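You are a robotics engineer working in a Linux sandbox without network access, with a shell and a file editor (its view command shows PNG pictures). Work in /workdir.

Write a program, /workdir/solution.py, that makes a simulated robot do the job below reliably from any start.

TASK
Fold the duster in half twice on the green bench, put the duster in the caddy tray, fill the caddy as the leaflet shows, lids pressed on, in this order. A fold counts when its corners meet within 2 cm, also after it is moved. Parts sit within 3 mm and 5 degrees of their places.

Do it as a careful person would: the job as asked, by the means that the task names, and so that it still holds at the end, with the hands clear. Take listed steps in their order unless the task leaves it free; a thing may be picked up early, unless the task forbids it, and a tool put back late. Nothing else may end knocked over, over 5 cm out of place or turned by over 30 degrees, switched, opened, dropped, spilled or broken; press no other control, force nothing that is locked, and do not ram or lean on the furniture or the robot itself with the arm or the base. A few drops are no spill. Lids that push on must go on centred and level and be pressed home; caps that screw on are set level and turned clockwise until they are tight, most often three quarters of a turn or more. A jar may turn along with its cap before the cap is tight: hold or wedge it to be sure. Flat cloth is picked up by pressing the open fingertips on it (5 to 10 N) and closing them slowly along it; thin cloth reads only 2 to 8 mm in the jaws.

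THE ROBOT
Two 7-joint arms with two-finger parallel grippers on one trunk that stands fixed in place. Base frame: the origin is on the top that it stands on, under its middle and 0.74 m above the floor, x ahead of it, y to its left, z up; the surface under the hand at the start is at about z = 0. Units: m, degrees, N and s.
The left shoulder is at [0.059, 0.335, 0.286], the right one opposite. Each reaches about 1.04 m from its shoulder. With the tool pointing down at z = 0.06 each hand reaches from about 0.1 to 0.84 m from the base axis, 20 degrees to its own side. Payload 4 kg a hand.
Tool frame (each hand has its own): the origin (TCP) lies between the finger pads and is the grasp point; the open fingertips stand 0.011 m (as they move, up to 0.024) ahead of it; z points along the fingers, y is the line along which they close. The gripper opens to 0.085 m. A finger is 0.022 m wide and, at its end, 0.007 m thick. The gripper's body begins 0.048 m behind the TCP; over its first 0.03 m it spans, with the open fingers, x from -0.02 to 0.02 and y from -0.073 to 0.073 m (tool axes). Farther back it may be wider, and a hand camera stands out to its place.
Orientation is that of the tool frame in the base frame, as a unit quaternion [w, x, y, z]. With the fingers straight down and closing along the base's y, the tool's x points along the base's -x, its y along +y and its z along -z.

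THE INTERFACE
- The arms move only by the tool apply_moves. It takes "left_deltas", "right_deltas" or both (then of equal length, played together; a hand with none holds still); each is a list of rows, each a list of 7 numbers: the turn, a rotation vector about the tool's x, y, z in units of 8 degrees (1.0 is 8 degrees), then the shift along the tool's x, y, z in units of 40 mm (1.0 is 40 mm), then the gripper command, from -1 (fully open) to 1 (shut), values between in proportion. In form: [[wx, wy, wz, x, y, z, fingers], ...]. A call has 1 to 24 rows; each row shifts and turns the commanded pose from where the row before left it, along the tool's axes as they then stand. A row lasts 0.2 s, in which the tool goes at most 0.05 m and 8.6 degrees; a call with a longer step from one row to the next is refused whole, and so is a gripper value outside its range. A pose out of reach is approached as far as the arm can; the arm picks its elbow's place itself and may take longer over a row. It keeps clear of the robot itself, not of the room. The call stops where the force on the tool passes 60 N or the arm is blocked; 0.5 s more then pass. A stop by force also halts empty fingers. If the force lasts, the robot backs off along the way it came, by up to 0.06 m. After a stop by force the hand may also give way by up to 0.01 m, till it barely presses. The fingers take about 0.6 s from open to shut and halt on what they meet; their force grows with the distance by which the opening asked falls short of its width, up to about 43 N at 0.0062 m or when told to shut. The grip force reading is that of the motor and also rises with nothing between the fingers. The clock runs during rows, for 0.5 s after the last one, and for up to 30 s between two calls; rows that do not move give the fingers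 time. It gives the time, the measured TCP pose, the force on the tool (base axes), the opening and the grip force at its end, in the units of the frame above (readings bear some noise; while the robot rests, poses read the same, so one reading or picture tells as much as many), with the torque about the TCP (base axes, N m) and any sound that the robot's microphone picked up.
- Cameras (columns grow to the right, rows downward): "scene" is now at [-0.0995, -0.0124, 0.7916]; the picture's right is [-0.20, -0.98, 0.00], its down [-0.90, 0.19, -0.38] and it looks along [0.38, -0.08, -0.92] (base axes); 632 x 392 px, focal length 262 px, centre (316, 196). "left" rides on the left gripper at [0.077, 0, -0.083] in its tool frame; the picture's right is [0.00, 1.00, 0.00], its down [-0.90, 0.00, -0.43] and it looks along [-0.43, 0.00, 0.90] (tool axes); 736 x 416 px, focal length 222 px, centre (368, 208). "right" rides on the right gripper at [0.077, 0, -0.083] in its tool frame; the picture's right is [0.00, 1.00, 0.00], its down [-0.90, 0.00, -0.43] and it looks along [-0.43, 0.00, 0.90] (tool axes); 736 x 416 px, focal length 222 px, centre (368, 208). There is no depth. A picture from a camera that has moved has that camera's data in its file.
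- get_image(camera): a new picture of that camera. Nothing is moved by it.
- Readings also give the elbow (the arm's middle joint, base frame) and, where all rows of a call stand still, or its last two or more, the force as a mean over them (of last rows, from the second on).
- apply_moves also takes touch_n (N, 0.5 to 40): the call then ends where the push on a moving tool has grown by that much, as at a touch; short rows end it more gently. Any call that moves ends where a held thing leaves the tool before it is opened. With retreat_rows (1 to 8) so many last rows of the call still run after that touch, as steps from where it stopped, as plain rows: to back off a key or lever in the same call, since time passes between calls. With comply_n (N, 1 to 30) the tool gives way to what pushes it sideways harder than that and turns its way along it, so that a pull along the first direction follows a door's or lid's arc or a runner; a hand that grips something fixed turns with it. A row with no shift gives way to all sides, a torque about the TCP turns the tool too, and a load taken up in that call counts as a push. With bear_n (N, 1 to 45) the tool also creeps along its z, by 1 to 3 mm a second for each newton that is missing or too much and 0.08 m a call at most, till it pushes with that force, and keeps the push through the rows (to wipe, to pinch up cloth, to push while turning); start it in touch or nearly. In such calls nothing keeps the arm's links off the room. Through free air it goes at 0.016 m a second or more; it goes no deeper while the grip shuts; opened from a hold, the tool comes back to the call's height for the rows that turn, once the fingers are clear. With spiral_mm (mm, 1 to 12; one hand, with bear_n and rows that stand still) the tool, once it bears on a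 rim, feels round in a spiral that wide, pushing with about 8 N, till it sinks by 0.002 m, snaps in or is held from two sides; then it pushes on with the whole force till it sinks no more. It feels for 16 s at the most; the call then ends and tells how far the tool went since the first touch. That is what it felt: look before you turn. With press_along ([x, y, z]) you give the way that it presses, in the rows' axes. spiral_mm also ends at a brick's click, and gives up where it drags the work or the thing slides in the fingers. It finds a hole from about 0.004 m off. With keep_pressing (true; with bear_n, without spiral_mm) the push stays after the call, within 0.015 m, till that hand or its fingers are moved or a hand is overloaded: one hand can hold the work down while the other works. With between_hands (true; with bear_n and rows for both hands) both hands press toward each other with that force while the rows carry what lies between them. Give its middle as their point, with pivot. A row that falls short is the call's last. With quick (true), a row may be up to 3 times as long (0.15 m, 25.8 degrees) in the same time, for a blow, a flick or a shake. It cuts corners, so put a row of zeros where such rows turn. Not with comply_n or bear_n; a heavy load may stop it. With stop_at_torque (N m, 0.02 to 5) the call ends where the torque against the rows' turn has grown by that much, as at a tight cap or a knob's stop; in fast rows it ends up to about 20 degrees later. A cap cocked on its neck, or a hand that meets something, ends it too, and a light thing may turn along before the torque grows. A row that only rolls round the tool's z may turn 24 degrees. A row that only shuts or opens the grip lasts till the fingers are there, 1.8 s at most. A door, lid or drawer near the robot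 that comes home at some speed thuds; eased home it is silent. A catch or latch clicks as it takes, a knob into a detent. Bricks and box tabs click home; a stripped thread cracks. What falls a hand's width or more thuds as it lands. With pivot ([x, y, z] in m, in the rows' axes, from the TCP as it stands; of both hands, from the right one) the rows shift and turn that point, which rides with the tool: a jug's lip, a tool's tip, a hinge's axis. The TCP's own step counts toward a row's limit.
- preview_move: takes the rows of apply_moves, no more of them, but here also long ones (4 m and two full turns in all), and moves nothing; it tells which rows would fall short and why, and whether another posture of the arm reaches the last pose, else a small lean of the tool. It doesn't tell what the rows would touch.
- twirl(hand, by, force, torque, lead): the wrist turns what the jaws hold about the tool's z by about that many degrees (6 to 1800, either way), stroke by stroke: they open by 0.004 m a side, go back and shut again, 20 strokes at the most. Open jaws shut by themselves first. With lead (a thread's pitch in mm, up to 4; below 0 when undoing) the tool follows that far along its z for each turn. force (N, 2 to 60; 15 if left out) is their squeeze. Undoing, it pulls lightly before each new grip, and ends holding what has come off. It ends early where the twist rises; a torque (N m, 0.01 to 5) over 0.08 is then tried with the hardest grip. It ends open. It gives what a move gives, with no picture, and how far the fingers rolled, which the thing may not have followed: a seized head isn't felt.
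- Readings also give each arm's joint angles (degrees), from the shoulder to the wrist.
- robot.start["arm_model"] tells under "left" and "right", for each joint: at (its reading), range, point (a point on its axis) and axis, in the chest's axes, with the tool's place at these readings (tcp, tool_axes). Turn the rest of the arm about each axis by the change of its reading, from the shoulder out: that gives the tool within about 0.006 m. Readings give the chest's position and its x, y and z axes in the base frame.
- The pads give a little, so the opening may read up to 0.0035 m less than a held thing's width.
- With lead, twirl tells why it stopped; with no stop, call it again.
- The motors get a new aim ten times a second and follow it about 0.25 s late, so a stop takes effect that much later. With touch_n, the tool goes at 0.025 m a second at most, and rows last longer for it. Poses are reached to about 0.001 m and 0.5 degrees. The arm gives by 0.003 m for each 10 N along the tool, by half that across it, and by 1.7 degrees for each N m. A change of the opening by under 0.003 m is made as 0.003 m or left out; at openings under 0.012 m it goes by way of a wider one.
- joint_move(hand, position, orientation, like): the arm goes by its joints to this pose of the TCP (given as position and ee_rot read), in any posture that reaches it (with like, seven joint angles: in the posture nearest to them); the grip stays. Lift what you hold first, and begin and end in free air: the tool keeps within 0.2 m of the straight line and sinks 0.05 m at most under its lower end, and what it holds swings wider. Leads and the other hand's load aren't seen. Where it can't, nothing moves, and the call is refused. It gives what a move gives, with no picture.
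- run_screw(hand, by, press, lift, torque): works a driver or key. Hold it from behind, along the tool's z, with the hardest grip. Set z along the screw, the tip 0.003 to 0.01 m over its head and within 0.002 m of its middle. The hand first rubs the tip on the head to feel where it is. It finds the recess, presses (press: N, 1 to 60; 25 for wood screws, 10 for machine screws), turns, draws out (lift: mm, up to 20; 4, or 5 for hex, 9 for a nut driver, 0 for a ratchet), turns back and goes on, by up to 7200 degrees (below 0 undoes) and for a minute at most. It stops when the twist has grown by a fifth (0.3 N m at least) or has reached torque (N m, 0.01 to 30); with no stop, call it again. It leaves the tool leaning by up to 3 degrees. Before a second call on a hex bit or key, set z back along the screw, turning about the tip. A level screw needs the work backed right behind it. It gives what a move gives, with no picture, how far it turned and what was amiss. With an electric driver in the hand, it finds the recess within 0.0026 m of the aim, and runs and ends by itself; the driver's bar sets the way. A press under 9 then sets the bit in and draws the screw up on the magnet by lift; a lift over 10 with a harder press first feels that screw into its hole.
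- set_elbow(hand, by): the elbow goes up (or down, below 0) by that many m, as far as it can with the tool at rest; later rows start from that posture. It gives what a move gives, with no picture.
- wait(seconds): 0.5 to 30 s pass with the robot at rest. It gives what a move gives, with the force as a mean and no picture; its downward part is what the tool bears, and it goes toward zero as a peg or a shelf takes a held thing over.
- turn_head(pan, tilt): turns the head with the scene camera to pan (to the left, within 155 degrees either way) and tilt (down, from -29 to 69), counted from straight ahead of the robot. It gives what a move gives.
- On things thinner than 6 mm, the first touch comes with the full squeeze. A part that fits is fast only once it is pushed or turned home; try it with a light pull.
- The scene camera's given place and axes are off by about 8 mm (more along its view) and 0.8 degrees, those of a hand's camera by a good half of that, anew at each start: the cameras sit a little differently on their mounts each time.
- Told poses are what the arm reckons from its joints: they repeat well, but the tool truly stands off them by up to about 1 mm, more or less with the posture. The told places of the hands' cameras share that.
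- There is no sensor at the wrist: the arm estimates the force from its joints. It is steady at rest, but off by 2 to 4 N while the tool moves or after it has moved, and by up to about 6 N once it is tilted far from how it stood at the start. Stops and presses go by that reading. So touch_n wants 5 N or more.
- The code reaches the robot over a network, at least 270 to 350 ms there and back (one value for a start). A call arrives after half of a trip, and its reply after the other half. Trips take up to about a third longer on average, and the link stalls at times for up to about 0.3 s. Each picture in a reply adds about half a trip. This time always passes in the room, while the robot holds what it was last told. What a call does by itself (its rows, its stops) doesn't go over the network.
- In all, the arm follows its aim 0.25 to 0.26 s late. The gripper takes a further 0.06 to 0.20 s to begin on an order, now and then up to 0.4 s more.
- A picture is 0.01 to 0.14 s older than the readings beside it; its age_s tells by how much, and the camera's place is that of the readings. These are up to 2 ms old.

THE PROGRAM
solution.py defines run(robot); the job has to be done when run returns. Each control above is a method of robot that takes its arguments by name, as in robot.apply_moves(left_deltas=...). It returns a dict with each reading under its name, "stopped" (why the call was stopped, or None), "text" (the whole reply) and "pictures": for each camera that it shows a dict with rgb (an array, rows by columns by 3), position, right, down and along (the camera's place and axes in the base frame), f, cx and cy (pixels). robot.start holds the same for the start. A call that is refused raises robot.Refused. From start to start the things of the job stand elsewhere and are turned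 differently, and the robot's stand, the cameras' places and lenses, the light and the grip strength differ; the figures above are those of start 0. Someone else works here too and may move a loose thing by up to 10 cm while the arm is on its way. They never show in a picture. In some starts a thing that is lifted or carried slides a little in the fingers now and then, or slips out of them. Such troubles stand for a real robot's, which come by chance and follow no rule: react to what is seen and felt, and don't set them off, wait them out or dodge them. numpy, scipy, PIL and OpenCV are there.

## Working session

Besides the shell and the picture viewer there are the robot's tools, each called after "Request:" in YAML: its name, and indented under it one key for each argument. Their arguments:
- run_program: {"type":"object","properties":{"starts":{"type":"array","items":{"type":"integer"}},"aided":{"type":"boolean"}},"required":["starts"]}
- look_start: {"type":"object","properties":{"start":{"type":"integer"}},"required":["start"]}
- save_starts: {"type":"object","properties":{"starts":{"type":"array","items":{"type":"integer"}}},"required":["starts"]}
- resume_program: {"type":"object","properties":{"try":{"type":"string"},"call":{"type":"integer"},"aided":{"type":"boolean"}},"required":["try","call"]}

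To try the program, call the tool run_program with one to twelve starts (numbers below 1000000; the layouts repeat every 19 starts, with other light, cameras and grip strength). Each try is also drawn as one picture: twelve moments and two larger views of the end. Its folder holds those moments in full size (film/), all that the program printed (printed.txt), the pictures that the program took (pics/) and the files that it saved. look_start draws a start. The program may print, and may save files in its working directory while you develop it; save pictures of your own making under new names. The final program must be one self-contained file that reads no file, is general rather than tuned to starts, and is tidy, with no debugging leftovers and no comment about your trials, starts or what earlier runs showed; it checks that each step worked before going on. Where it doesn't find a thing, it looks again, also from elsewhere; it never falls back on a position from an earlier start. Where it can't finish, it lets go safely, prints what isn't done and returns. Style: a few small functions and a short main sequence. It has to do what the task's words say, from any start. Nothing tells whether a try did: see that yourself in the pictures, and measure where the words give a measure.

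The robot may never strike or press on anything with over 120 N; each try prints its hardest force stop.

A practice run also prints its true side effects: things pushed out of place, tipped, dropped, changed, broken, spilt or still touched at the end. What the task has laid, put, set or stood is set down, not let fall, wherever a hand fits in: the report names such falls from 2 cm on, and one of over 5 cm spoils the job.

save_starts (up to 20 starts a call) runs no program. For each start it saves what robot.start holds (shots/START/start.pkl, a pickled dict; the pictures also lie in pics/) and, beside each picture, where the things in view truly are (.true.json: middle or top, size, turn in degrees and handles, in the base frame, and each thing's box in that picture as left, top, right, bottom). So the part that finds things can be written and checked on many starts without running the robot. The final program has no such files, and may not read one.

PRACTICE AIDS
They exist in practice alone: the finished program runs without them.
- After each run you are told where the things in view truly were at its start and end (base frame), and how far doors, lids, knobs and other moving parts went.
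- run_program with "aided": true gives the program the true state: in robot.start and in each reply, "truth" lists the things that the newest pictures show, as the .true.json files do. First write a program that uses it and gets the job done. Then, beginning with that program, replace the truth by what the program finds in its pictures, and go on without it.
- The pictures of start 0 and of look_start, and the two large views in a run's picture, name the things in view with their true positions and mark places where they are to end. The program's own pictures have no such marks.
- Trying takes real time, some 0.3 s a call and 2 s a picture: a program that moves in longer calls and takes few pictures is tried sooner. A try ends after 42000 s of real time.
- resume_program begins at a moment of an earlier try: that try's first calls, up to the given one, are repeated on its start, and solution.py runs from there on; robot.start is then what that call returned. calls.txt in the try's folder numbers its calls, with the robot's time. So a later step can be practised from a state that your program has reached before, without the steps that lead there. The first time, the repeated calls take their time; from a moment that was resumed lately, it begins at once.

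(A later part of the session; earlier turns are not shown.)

View /workdir/v/a.png

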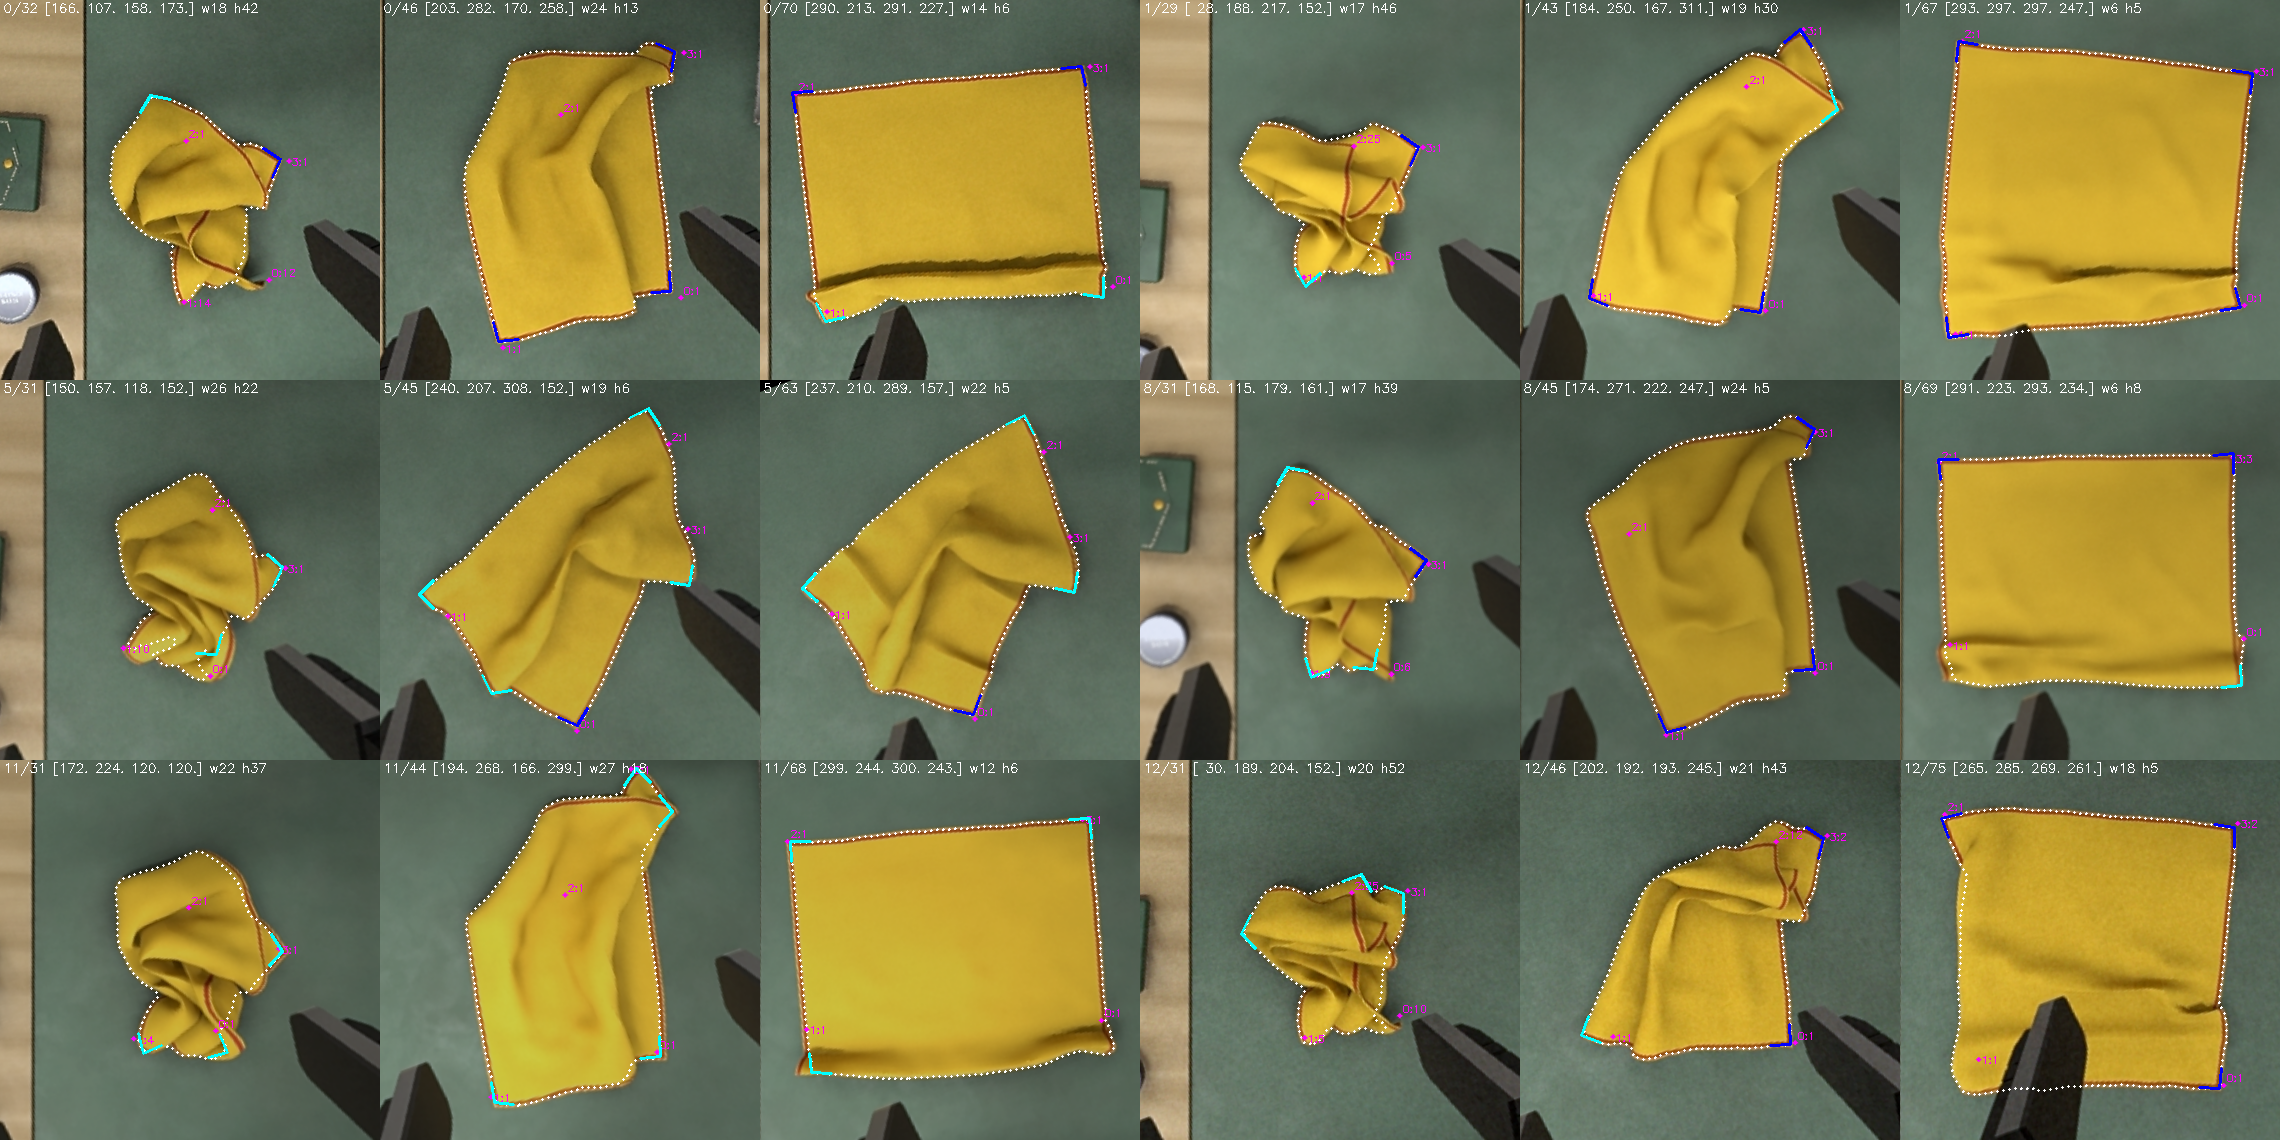

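```bash
cd /workdir && python3 - <<'E'
import sys; sys.path.insert(0,'dev')
from ed import sub
sub('85_cloth',"""    for goal in (beside(rig, x, y) for x in (0.28, 0.4, 0.65) for y in (0.35, 0.56, 0.35 if x > 0.5 else 0.27)):
""","""    for goal in (beside(rig, *place) for place in ((0.65, 0.35), (0.65, 0.56), (0.28, 0.56), (0.28, 0.35), (0.28, 0.25), (0.4, 0.25))):
""","""angle_between(way, corner.point - view.middle) < 55:
                moves.append((worth * min(norm(way), 0.24) * (50 + np.maximum(-folds @ unit(way), 0).sum()), corner, goal))""",
"""angle_between(way, corner.point - view.middle) < (80 if heaped else 55):
                gain = 50 + np.maximum(-folds @ unit(way), 0).sum() + 300 * heaped * unit(way)[0]
                moves.append((worth * min(norm(way), 0.24) * gain, corner, goal))""",
"moves, folds = [], view.folds()","moves, folds, heaped = [], view.folds(), view.area < 0.35 * SIDE ** 2",
"""    rig.play(dict.fromkeys(grips, np.c_[np.zeros((len(fingers), 6)), fingers]), bear_n=8)
""","""    with suppress(Slipped):    # layers that shift between the closing fingers
        rig.play(dict.fromkeys(grips, np.c_[np.zeros((len(fingers), 6)), fingers]), bear_n=8)
    rig.play(dict.fromkeys(grips, [[0] * 6 + [1]]))
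""")
sub('10_geom','''class NoRoom(Trouble):''','''class Slipped(Trouble):
    """What the fingers held has left them."""


class NoRoom(Trouble):''')
sub('30_rig','''                raise Trouble(stop)''','''                raise (Slipped if "left the tool" in stop else Trouble)(stop)''')
E
dev/build.sh dev/cloth_notes.py dev/exp11.py; python3 dev/t_drag.py 022 0,1,2,3,4,5,6,8,9,10,11,12; grep -n "free" src/40_see.py; python3 - <<'E'
import pickle
for run in ('022_start5','022_start12'):
    f=open(f'/workdir/runs/{run}/calls.pkl','rb'); L=[]
    while 1:
        try: L.append(pickle.load(f))
        except EOFError: break
    for i,(n,kw,d) in enumerate(L):
        if d.get('stopped') and 'left the tool' in d['stopped']:
            print(run,i,n,[k for k in kw],d['stopped'],L[i-1][2].get('left_grip_width'),L[i-1][2].get('right_grip_width'),d['left_grip_width'],d['right_grip_width'],d['left_position'],len(kw['left_deltas']))
E
```

```text
0 | 32: corner 3 18 [403, 451]->[650, 350] folds 317/610
1 | 29: corner 3 14 [433, 438]->[650, 350] folds 266/585
2 | 29: corner 3 15 [444, 443]->[650, 350] folds 321/653
3 | 33: corner 3 15 [393, 456]->[650, 350] folds 325/623
4 | 34: corner 3 16 [426, 422]->[650, 350] folds 284/598
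5 | 31: corner 3 13 [414, 405]->[650, 350] folds 372/681 | 45: corner 0 17 [352, 425]->[280, 350] folds 343/909 | 63: corner 0 16 [360, 416]->[280, 350] folds 315/885 | 92: corner 2 34 [495, 547]->[650, 560] folds 467/920
6 | 32: corner 3 16 [416, 457]->[650, 350] folds 352/671
8 | 31: corner 3 16 [349, 457]->[650, 350] folds 274/620
9 | 34: corner 3 17 [440, 463]->[650, 350] folds 301/573
10 | 30: corner 3 16 [467, 435]->[650, 350] folds 287/591
11 | 31: corner 2 49 [476, 467]->[650, 350] folds 313/616
27:    free: np.ndarray    # pixels that the robot's own hands do not cover
42:        """Row and column indices; what falls outside lands on the border, which is never free."""
43:        return tuple((pixels[..., 1 - k] + 0.5).clip(0, self.free.shape[k] - 1).astype(int) for k in (0, 1))
115:                cv2.fillConvexPoly(picture.free, cv2.convexHull(picture.project(corners).clip(-9000, 9000).astype(np.int32)), 0)
022_start5 53 apply_moves ['left_deltas', 'right_deltas', 'bear_n'] stopped in row 12 (right hand): the held thing left the tool; the commanded pose is now the measured one 0.0452 0.0452 0.0048 0.0043 [0.5061, 0.3167, 0.0279] 14
022_start5 82 apply_moves ['left_deltas', 'right_deltas'] stopped in row 4 (left hand): the held thing left the tool; the commanded pose is now the measured one 0.0407 0.0424 0.04 0.04 [0.317, 0.3252, 0.0627] 6
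022_start5 186 apply_moves ['left_deltas', 'right_deltas'] stopped in row 4 (right hand): the held thing left the tool; the commanded pose is now the measured one 0.0412 0.042 0.0405 0.04 [0.3159, 0.3281, 0.07] 6
022_start12 65 apply_moves ['left_deltas', 'right_deltas'] stopped in row 3 (left hand): the held thing left the tool; the commanded pose is now the measured one 0.0424 0.0405 0.0405 0.04 [0.3103, 0.3745, 0.0478] 6
022_start12 118 apply_moves ['left_deltas', 'right_deltas'] stopped in row 4 (left hand): the held thing left the tool; the commanded pose is now the measured one 0.0408 0.0405 0.04 0.0405 [0.3125, 0.3573, 0.0603] 6
022_start12 195 apply_moves ['left_deltas', 'right_deltas'] stopped in row 4 (left hand): the held thing left the tool; the commanded pose is now the measured one 0.0416 0.0408 0.0405 0.04 [0.3126, 0.3694, 0.0592] 6Traceback (most recent call last):
  File "/workdir/dev/t_drag.py", line 13, in <module>
    o+=draw_out(r.rig,V)
       ~~~~~~~~^^^^^^^^^
  File "/tmp/all.py", line 1522, in draw_out
    raise Trouble("the duster is out of reach")
Trouble: the duster is out of reach
```

```bash
cd /workdir && cat src/40_see.py
```

```text
# ---------------------------------------------------------------- pictures

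# Shades as seen against the grey board: log brightness, log red/green, log green/blue, then the spread of each.
SHADES = [("green", (-0.60, -0.16, 0.14), (0.35, 0.05, 0.045)),
          ("grey", (0.05, 0.00, 0.00), (0.28, 0.02, 0.02)),
          ("cream", (-0.08, 0.035, 0.08), (0.30, 0.02, 0.03)),
          ("wood", (-0.18, 0.21, 0.39), (0.28, 0.04, 0.07)), ("shadow", (-0.85, 0.26, 0.45), (0.30, 0.04, 0.07)),
          ("amber", (-0.62, 0.31, 0.90), (0.28, 0.04, 0.20)), ("amber", (-0.55, 0.27, 0.60), (0.28, 0.04, 0.10)),
          ("yellow", (-0.15, 0.20, 1.00), (0.35, 0.05, 0.25)),
          ("blue", (-0.66, -0.38, -0.30), (0.30, 0.13, 0.08)),
          ("red", (-0.80, 0.82, 0.12), (0.30, 0.16, 0.08)),
          ("brown", (-0.90, 0.34, 0.25), (0.32, 0.07, 0.07)), ("brown", (-0.45, 0.24, 0.10), (0.22, 0.06, 0.05)),
          ("brown", (-0.02, 0.11, 0.02), (0.20, 0.035, 0.025)),
          ("black", (-1.25, 0.03, 0.02), (0.35, 0.035, 0.045)), ("black", (-1.90, 0.13, 0.13), (0.45, 0.06, 0.07)),
          ("black", (-0.55, 0.015, -0.025), (0.25, 0.02, 0.02))]
METAL, WOOD, GOLD = "grey or cream", "wood or shadow", "yellow or amber or wood or shadow or cream"
COLOURS = [*dict.fromkeys(name for name, _, _ in SHADES), METAL, WOOD, GOLD, "amber or cream", "blue or cream", "cream or cream"]


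@dataclass
class Picture:
    """One camera picture, white-balanced, with the camera's place."""
    rgb: np.ndarray
    camera: np.ndarray
    focal: float
    centre: np.ndarray
    free: np.ndarray    # pixels that the robot's own hands do not cover

    def project(self, points):
        local = (np.asarray(points) - self.camera[:3, 3]) @ self.camera[:3, :3]
        return local[..., :2] / np.maximum(local[..., 2:], 1e-3) * self.focal + self.centre

    def rays(self, pixels):
        flat = (np.asarray(pixels) - self.centre) / self.focal
        return unit(np.concatenate([flat, np.ones_like(flat[..., :1])], axis=-1) @ self.camera[:3, :3].T)

    def on_level(self, pixels, height):
        rays = self.rays(pixels)
        return self.camera[:3, 3] + rays * (height - self.camera[2, 3]) / np.minimum(rays[..., 2:], -1e-3)

    def cells(self, pixels):
        """Row and column indices; what falls outside lands on the border, which is never free."""
        return tuple((pixels[..., 1 - k] + 0.5).clip(0, self.free.shape[k] - 1).astype(int) for k in (0, 1))

    @cached_property
    def tones(self):
        logs = np.log(cv2.GaussianBlur(self.rgb, (0, 0), 0.7) + 0.04)
        return logs @ np.float32([[1 / 3, 1, 0], [1 / 3, -1, 1], [1 / 3, 0, -1]])

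    @cached_property
    def chances(self):
        """How likely each pixel is to have each of the colours."""
        likely = np.array([(1 + np.square(self.tones - np.float32(mean)) @ np.float32(spread) ** -2 / 8) ** -6
                           for _, mean, spread in SHADES])
        belongs = np.float32([[name in colour for name, _, _ in SHADES] for colour in COLOURS])
        return np.tensordot(belongs, likely / (likely.sum(axis=0) + 1e-4), 1)

    def chance(self, *colours):
        return sum(self.chances[COLOURS.index(colour)] for colour in colours)


def sample(image, pixels):
    """Image values at pixel places of any shape; 0 outside the image."""
    pixels = np.asarray(pixels, np.float32)
    flat = pixels.reshape(-1, 2)
    padded = np.r_[flat, np.zeros((512 - len(flat) % 512, 2), np.float32)].reshape(-1, 512, 2)
    values = cv2.remap(image.astype(np.float32, copy=False), padded, None, cv2.INTER_LINEAR)
    return values.reshape(-1, *image.shape[2:])[:len(flat)].reshape(*pixels.shape[:-1], *image.shape[2:])


def blobs(mask, smallest=1):
    """Connected parts of a mask, largest first."""
    count, labels, stats, _ = cv2.connectedComponentsWithStats(mask.astype(np.uint8))
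    areas = stats[:, cv2.CC_STAT_AREA]
    return [labels == i for i in sorted(range(1, count), key=lambda i: -areas[i]) if areas[i] >= smallest]


def grown(mask, by):
    disc = cv2.getStructuringElement(cv2.MORPH_ELLIPSE, (2 * abs(by) + 1,) * 2)
    return (cv2.dilate if by > 0 else cv2.erode)(mask.astype(np.uint8), disc) > 0


def white_of(rgb):
    """What the grey board would look like, judged by the green bench."""
    smooth = cv2.blur(rgb, (5, 5)).reshape(-1, 3) + 1
    green = smooth[(smooth[:, 1] / np.sqrt(smooth[:, 0] * smooth[:, 2]) > 1.12) & (smooth[:, 1] > 0.97 * smooth[:, 0])]
    if len(green) < 3000:
        raise Trouble("the green bench is not in view")
    return np.float32(np.median(green / green[:, 1:2], axis=0) * np.percentile(green[:, 1], 65) / (0.53, 0.63, 0.545))


def hand_hulls(opening):
    """Corner points of the convex pieces of a gripper, in its tool frame."""
    half, tip = opening / 2, fingertip(opening)
    pad = [(x, y, z) for x in (-0.012, 0.012) for y, z in
           ((half - 0.001, tip + 0.001), (half + 0.009, tip + 0.001), (half - 0.001, tip - 0.04), (half + 0.016, tip - 0.04))]
    link = [(x, y, z) for x in (-0.02, 0.02) for y, z in
            ((half + 0.001, tip - 0.04), (half + 0.03, tip - 0.044), (half / 2 + 0.052, -0.07), (0.005, -0.07))]
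    palm = list(itertools.product((-0.02, 0.038), (-0.036, 0.036), (-0.085, -0.058)))
    return [np.array(piece) * [1, side, 1] for piece in (pad, link, palm) for side in (1, -1)]


def picture_of(rig, camera, shot):
    rgb = shot["rgb"].astype(np.float32)
    if camera not in rig.white:
        rig.white[camera] = white_of(rgb)
    axes = Rotation.from_matrix(np.transpose([shot["right"], shot["down"], shot["along"]])).as_matrix()
    before, after = rig.mount.get(camera, (np.eye(4), np.eye(4)))
    picture = Picture(rgb / rig.white[camera], before @ pose(shot["position"], axes) @ after, shot["f"],
                      np.array([shot["cx"], shot["cy"]]) - 0.5, np.pad(np.ones(np.subtract(rgb.shape[:2], 4), np.uint8), 2))
    for hand in HANDS:
        for piece in hand_hulls(rig.width(hand)):
            corners = apply(rig.tool(hand), piece)
            if hand == camera or ((corners - picture.camera[:3, 3]) @ axes[:, 2]).min() > 0.01:
                cv2.fillConvexPoly(picture.free, cv2.convexHull(picture.project(corners).clip(-9000, 9000).astype(np.int32)), 0)
    return picture


def look(rig, camera):
    return picture_of(rig, camera, rig.robot.get_image(camera=camera)["pictures"][camera])
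```

```bash
cd /workdir && python3 - <<'E'
import sys; sys.path.insert(0,'dev')
from ed import sub
s=open('src/85_cloth.py').read()
a=s.index("def draw_out"); b=s.index("    for _, corner, goal in sorted(moves")
s=s[:a]+'''def draw_out(rig, view):
    """Draw the duster along by a corner, away from where it is tucked under, which rolls that out. A heap is drawn away from the robot."""
    moves, folds, heaped = [], view.folds(), view.area < 0.35 * SIDE ** 2
    for goal in (beside(rig, *place) for place in ((0.65, 0.35), (0.65, 0.56), (0.28, 0.56), (0.26, 0.35), (0.28, 0.23), (0.42, 0.23))):
        furthest = view.corner_towards(unit(level(goal - view.middle)))
        for corner, worth in [(c, 1 + 0.6 * c.hemmed) for c in view.corners] + [(furthest, 0.3)]:
            way = level(goal - corner.point)
            outward = np.interp(angle_between(way, corner.point - view.middle), [50 + 30 * heaped, 90], [1, 0])
            gain = 50 + np.maximum(-folds @ unit(way), 0).sum() + 300 * heaped * unit(way)[0]
            moves.append((worth * outward * gain * min(norm(way), 0.24), corner, goal))
'''+s[b:]
open('src/85_cloth.py','w').write(s)
sub('85_cloth',"""    rig.glide({h: [shifted(rig.tool(h), 0.07 * Z)] for h in hands}, 0.06)
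""","""    above = {h: [shifted(rig.tool(h), 0.07 * Z)] for h in hands}
    try:
        rig.glide(above, 0.06)
    except Slipped:    # cloth that still leant on a finger
        rig.glide(above, 0.06)
""",
"""            pairs.append((abs(bearing(line) - 90) / 50 - 0.2 * a_in[0] - shown - 3 * norm(line), left, right))
""","""            tucked = np.abs(view.folds() @ unit(line)).sum() - np.maximum(view.folds() @ unit(a_in + b_in), 0).sum()
            pairs.append((abs(bearing(line) - 90) / 50 + tucked / 150 - 0.2 * a_in[0] - shown - 3 * norm(line), left, right))
""")
sub('40_see',"""    return picture


def look""","""    return replace(picture, free=grown(picture.free, -2))


def look""")
E
cat > dev/t_drag.py <<'E'
import sys; sys.path.insert(0,'/workdir/dev')
from t_top import *
import re
ns['mm']=lambda a:np.round(np.array(a)*1000).astype(int).tolist(); ns['log']=lambda *a:None
for s in sys.argv[2].split(','):
    run=f'runs/{sys.argv[1]}_start{s}'; r=Rec(ns,run); txt=open(run+'/log.txt').read()
    m=re.search(r'calibrate left (\[.*?\])',txt); v=np.array(eval(m[1]))/1000
    r.rig.mount['left']=(np.eye(4),nudge(v[3:])); c=level(r.true('care caddy')[0]['centre']); r.rig.room=Room(pose(c),pose(c)); o=s
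    for n in [int(m) for m in re.findall(r'VIEW (\d+)',txt)][:5 if s in('5','12') else 2]:
        I=[i for i,x in enumerate(r.shots) if x['cam']=='left' and x['call']<=n][-2:]
        P=[r.pic(i) for i in I]; d=[t for t in r.shots[I[-1]]['truth'] if t['name']=='duster'][0]; V=TopView(P,d['centre']); C=np.array(d['own_corners'])
        ns['drag_along']=lambda rig,view,spot,goal:f" | {n}: c{norm(C-spot).argmin()} {norm(C-spot).min()*1000:.0f} {ns['mm'](spot[:2]-[0,c[1]])}->{ns['mm'](goal[:2]-[0,c[1]])}"
        o+=draw_out(r.rig,V)+' '+' '.join(''.join(str(norm(C-k.point).argmin()) for k in p) for p in neighbours(V,2))
    print(o.replace(', ',','))
E
grep -n "\.free" src/*.py | cut -c1-170; dev/build.sh dev/cloth_notes.py dev/exp11.py; python3 dev/t_drag.py 022 0,1,2,3,4,5,6,8,9,10,11,12
```

```text
src/40_see.py:43:        return tuple((pixels[..., 1 - k] + 0.5).clip(0, self.free.shape[k] - 1).astype(int) for k in (0, 1))
src/40_see.py:115:                cv2.fillConvexPoly(picture.free, cv2.convexHull(picture.project(corners).clip(-9000, 9000).astype(np.int32)), 0)
src/40_see.py:116:    return replace(picture, free=grown(picture.free, -2))
src/45_shape.py:85:        weights = np.maximum(unit(eyes) @ shape.normals.T, 0) * picture.free[cells]
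src/45_shape.py:111:    usable = picture.free[picture.cells(spots[:, [0, len(offsets) // 2, -1]])].all(axis=1)
src/50_caddy.py:40:    green = sum(p.free[c] * (2 * p.chance("green")[c] - 1) for p, c in zip(pictures, cells)).mean(axis=1).clip(-1, 1)
src/50_caddy.py:65:    free = picture.free.copy()
src/55_parts.py:131:    seen = np.array([p.free[c] for p, c in zip(pictures, cells)])
src/80_cloth_see.py:29:        seen = np.array([p.free[p.cells(px)] > 0 for p, px in zip(pictures, pixels)])
0 | 32: c3 18 [403,451]->[650,350]  | 46: c0 17 [421,353]->[280,230] 10 30
1 | 29: c3 14 [433,438]->[650,350]  | 43: c0 14 [384,403]->[280,230] 10
2 | 29: c3 15 [444,443]->[650,350]  | 43: c0 17 [424,353]->[280,230] 10 30
3 | 33: c3 15 [393,456]->[650,350]  | 47: c0 15 [380,364]->[280,230] 10
4 | 34: c3 16 [426,422]->[650,350]  | 48: c0 14 [416,346]->[280,230] 10 30
5 | 31: c3 13 [414,405]->[650,350]  | 45: c0 17 [352,425]->[260,350]  | 63: c0 16 [360,416]->[280,230]  | 92: c2 34 [495,547]->[650,560]  | 117: c0 14 [447,336]->[280,230] 30
6 | 32: c3 16 [416,457]->[650,350]  | 46: c0 16 [406,365]->[280,230] 10 30
8 | 31: c3 16 [349,457]->[650,350]  | 45: c0 17 [424,349]->[280,230] 10 30
9 | 34: c3 17 [440,463]->[650,350]  | 47: c0 18 [387,398]->[280,230] 10
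10 | 30: c3 16 [467,435]->[650,350]  | 43: c0 14 [430,365]->[280,230] 10 30
11 | 31: c3 16 [388,401]->[650,350]  | 44: c0 18 [382,350]->[280,230] 
12 | 31: c3 13 [448,430]->[650,350]  | 46: c0 16 [454,343]->[280,230] 30 | 75: c0 16 [299,320]->[280,230] 30 23 | 99: c0 15 [449,317]->[280,230] 30 23 | 128: c3 12 [534,322]->[650,350] 23
```

```bash
cd /workdir && python3 - <<'E'
import sys; sys.path.insert(0,'dev')
from ed import sub
sub('40_see',"    return replace(picture, free=grown(picture.free, -2))\n","    return picture\n")
sub('80_cloth_see',"p.free[p.cells(px)] > 0 for","grown(p.free, -2)[p.cells(px)] for")
sub('dev/exp11.py',"v=dict([C1,C2,C1,K][w%4],flap=[.055,.045,.065][w%3])","v=dict({1:C2,2:K,5:C2,7:K,13:C2,15:C2,18:C2}.get(w,C1),top=-1 if w in(3,7,13,16,18) else 1)")
E
dev/build.sh dev/cloth_notes.py dev/exp11.py; cat dev/t_dry.py | head -40; timeout 500 python3 dev/t_dry.py 0 2>&1 | tail -12
```

```text
import os,sys,time; sys.path.insert(0,'/workdir/dev')
from off import *; from truth_tab import truth
import cv2
for s in map(int,sys.argv[1:]):
    ns=load_src('/workdir/dev/cloth_notes.py','/workdir/dev/why.py'); globals().update({k:v for k,v in ns.items() if k[:2]!='__'})
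    f=Fake(ns,s); f.truth=None; T=truth(s); c=level([t for t in T if t['name']=='care caddy'][0]['centre']); L=[t for t in T if t['name']=='caddy leaflet'][0]['centre'][1]-c[1]
    rig=Rig(f); f.rig=rig; rig.folded=False; rig.room=Room(pose(c),pose(c),(L-.225,L+.225)); cy=c[1]
    W=lambda h:max(rig.state[h+'_grip_width'],.002); rig.width=W
    def rect(x,y,a,b,ang=5): return np.array([x,cy+y,.002])+np.array([[a,b,0],[-a,b,0],[-a,-b,0],[a,-b,0]])/2@turn(Z,ang).T
    d=[t for t in T if t['name']=='duster'][0]['centre']; S={'poly':rect(d[0],d[1]-cy,.09,.16,20)}
    def look(rig,h):
        tool=rig.tool(h); cam=tool@pose(CAMERA,np.transpose([[0,1,0],unit([-.9,0,-.43]),unit([-.43,0,.9])]))
        p=Picture(np.zeros((416,736,3),np.float32)+np.float32([.5,.58,.5]),cam,222,np.array([367.5,207.5]),np.pad(np.ones((412,732),np.uint8),2)); Q=S['poly']; m=Q.mean(0)
        for ins,col in ((0,(1.15,.92,.25)),(.002,(.85,.27,.2)),(.007,(1.15,.92,.25))):
            R=Q+unit(m-Q)*ins; R=np.concatenate([np.linspace(a,b,30) for a,b in zip(R,np.roll(R,1,0))]); R=R[(R-cam[:3,3])@cam[:3,2]>.02]
            cv2.fillPoly(p.rgb,[(p.project(R)*8).astype(np.int32)],col,8,3)
        for piece in hand_hulls(W(h)): cv2.fillConvexPoly(p.free,cv2.convexHull(p.project(apply(tool,piece)).clip(-9000,9000).astype(np.int32)),0)
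        return p
    ns['look']=look
    def wrap(name,after,before=None):
        g=ns[name]
        def w(*a,**k):
            t=f.t; t0=time.time()
            if before: before(*a)
            r=g(*a,**k); after(*a); print('  ',name,round(f.t-t),'s, cpu',round(time.time()-t0,1)); return r
        ns[name]=w
    wrap('draw_out',lambda *a:S.update(poly=rect(.53,.43,.24,.18,8)))
    S['n']=0
    def sp(*a): S['n']+=1; S.update(poly=rect(.445,.455,.24,.288) if S['n']==1 else rect(.545,.46,.288,.288))
    wrap('spread',sp)
    wrap('halve',lambda r,v,e,w:S.update(poly=rect(.47,.415+.035*w[1],.288,.144,0) if w[1] else rect(.42,.37,.144,.144,0) if ns['P']['stow']!='keep' else rect(c[0],.079,.144,.144,0)))
    wrap('stow',lambda *a:S.update(poly=rect(c[0],.079,.144,.144,0)))
    nb=ns['neighbours']; ns['neighbours']=lambda v,h:[p for p in nb(v,h) if S['n']!=1 or min(p[0].point[0],p[1].point[0])>v.middle[0]] if np.ptp(S['poly'][:,0])>.2 else []
    ns['P'].update(eval(os.environ.get('P','{}')))
    def stop(rig): raise SystemError
    ns['put_down']=stop; print('start',s,c)
    rig.glide({h:[pose(level(rig.tool(h)[:3,3],.24),downward())] for h in HANDS}); rig.travel('left',pose(c+[-.02,.5,.2],downward(0,-15)))
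    stand_back(rig,-.3); [view(rig,'left',p) for p in SURVEY['left']]; m=np.array([.39,cy+.5,0]); rig.travel('left',pose(m+[0,-.06,.25],downward(200,-15))); print('  t',f.t)
    try: ns['do_duster'](rig,m)
    except (Trouble,SystemError) as e: print('END',e)
[    2]   pinched 49 [(0.002, 3), (0.002, 3)]
   halve 34 s, cpu 0.6
[    2] VIEW 58 t 145 L 2 [470,450] [144,289,144,288] bl [1,1,2,1] w 1 hem 8 
[    2]   agree 0.99
[    2]   pinched 66 [(0.002, 6), (0.002, 15)]
   halve 34 s, cpu 0.4
[    3] VIEW 75 t 192 L 4 [420,370] [144,145,144,144] bl [1,1,2,1] w 1 hem 6 
[    3]   agree 0.99
[    3]   pinched 83 [(0.002, 18), (0.002, 6)]
   stow 38 s, cpu 0.4
[    3] VIEW 93 t 243 L 4 [415,79] [144,145,144,144] bl [0,1,2,1] w 1 hem 6 
  t 243.49589833695512
```

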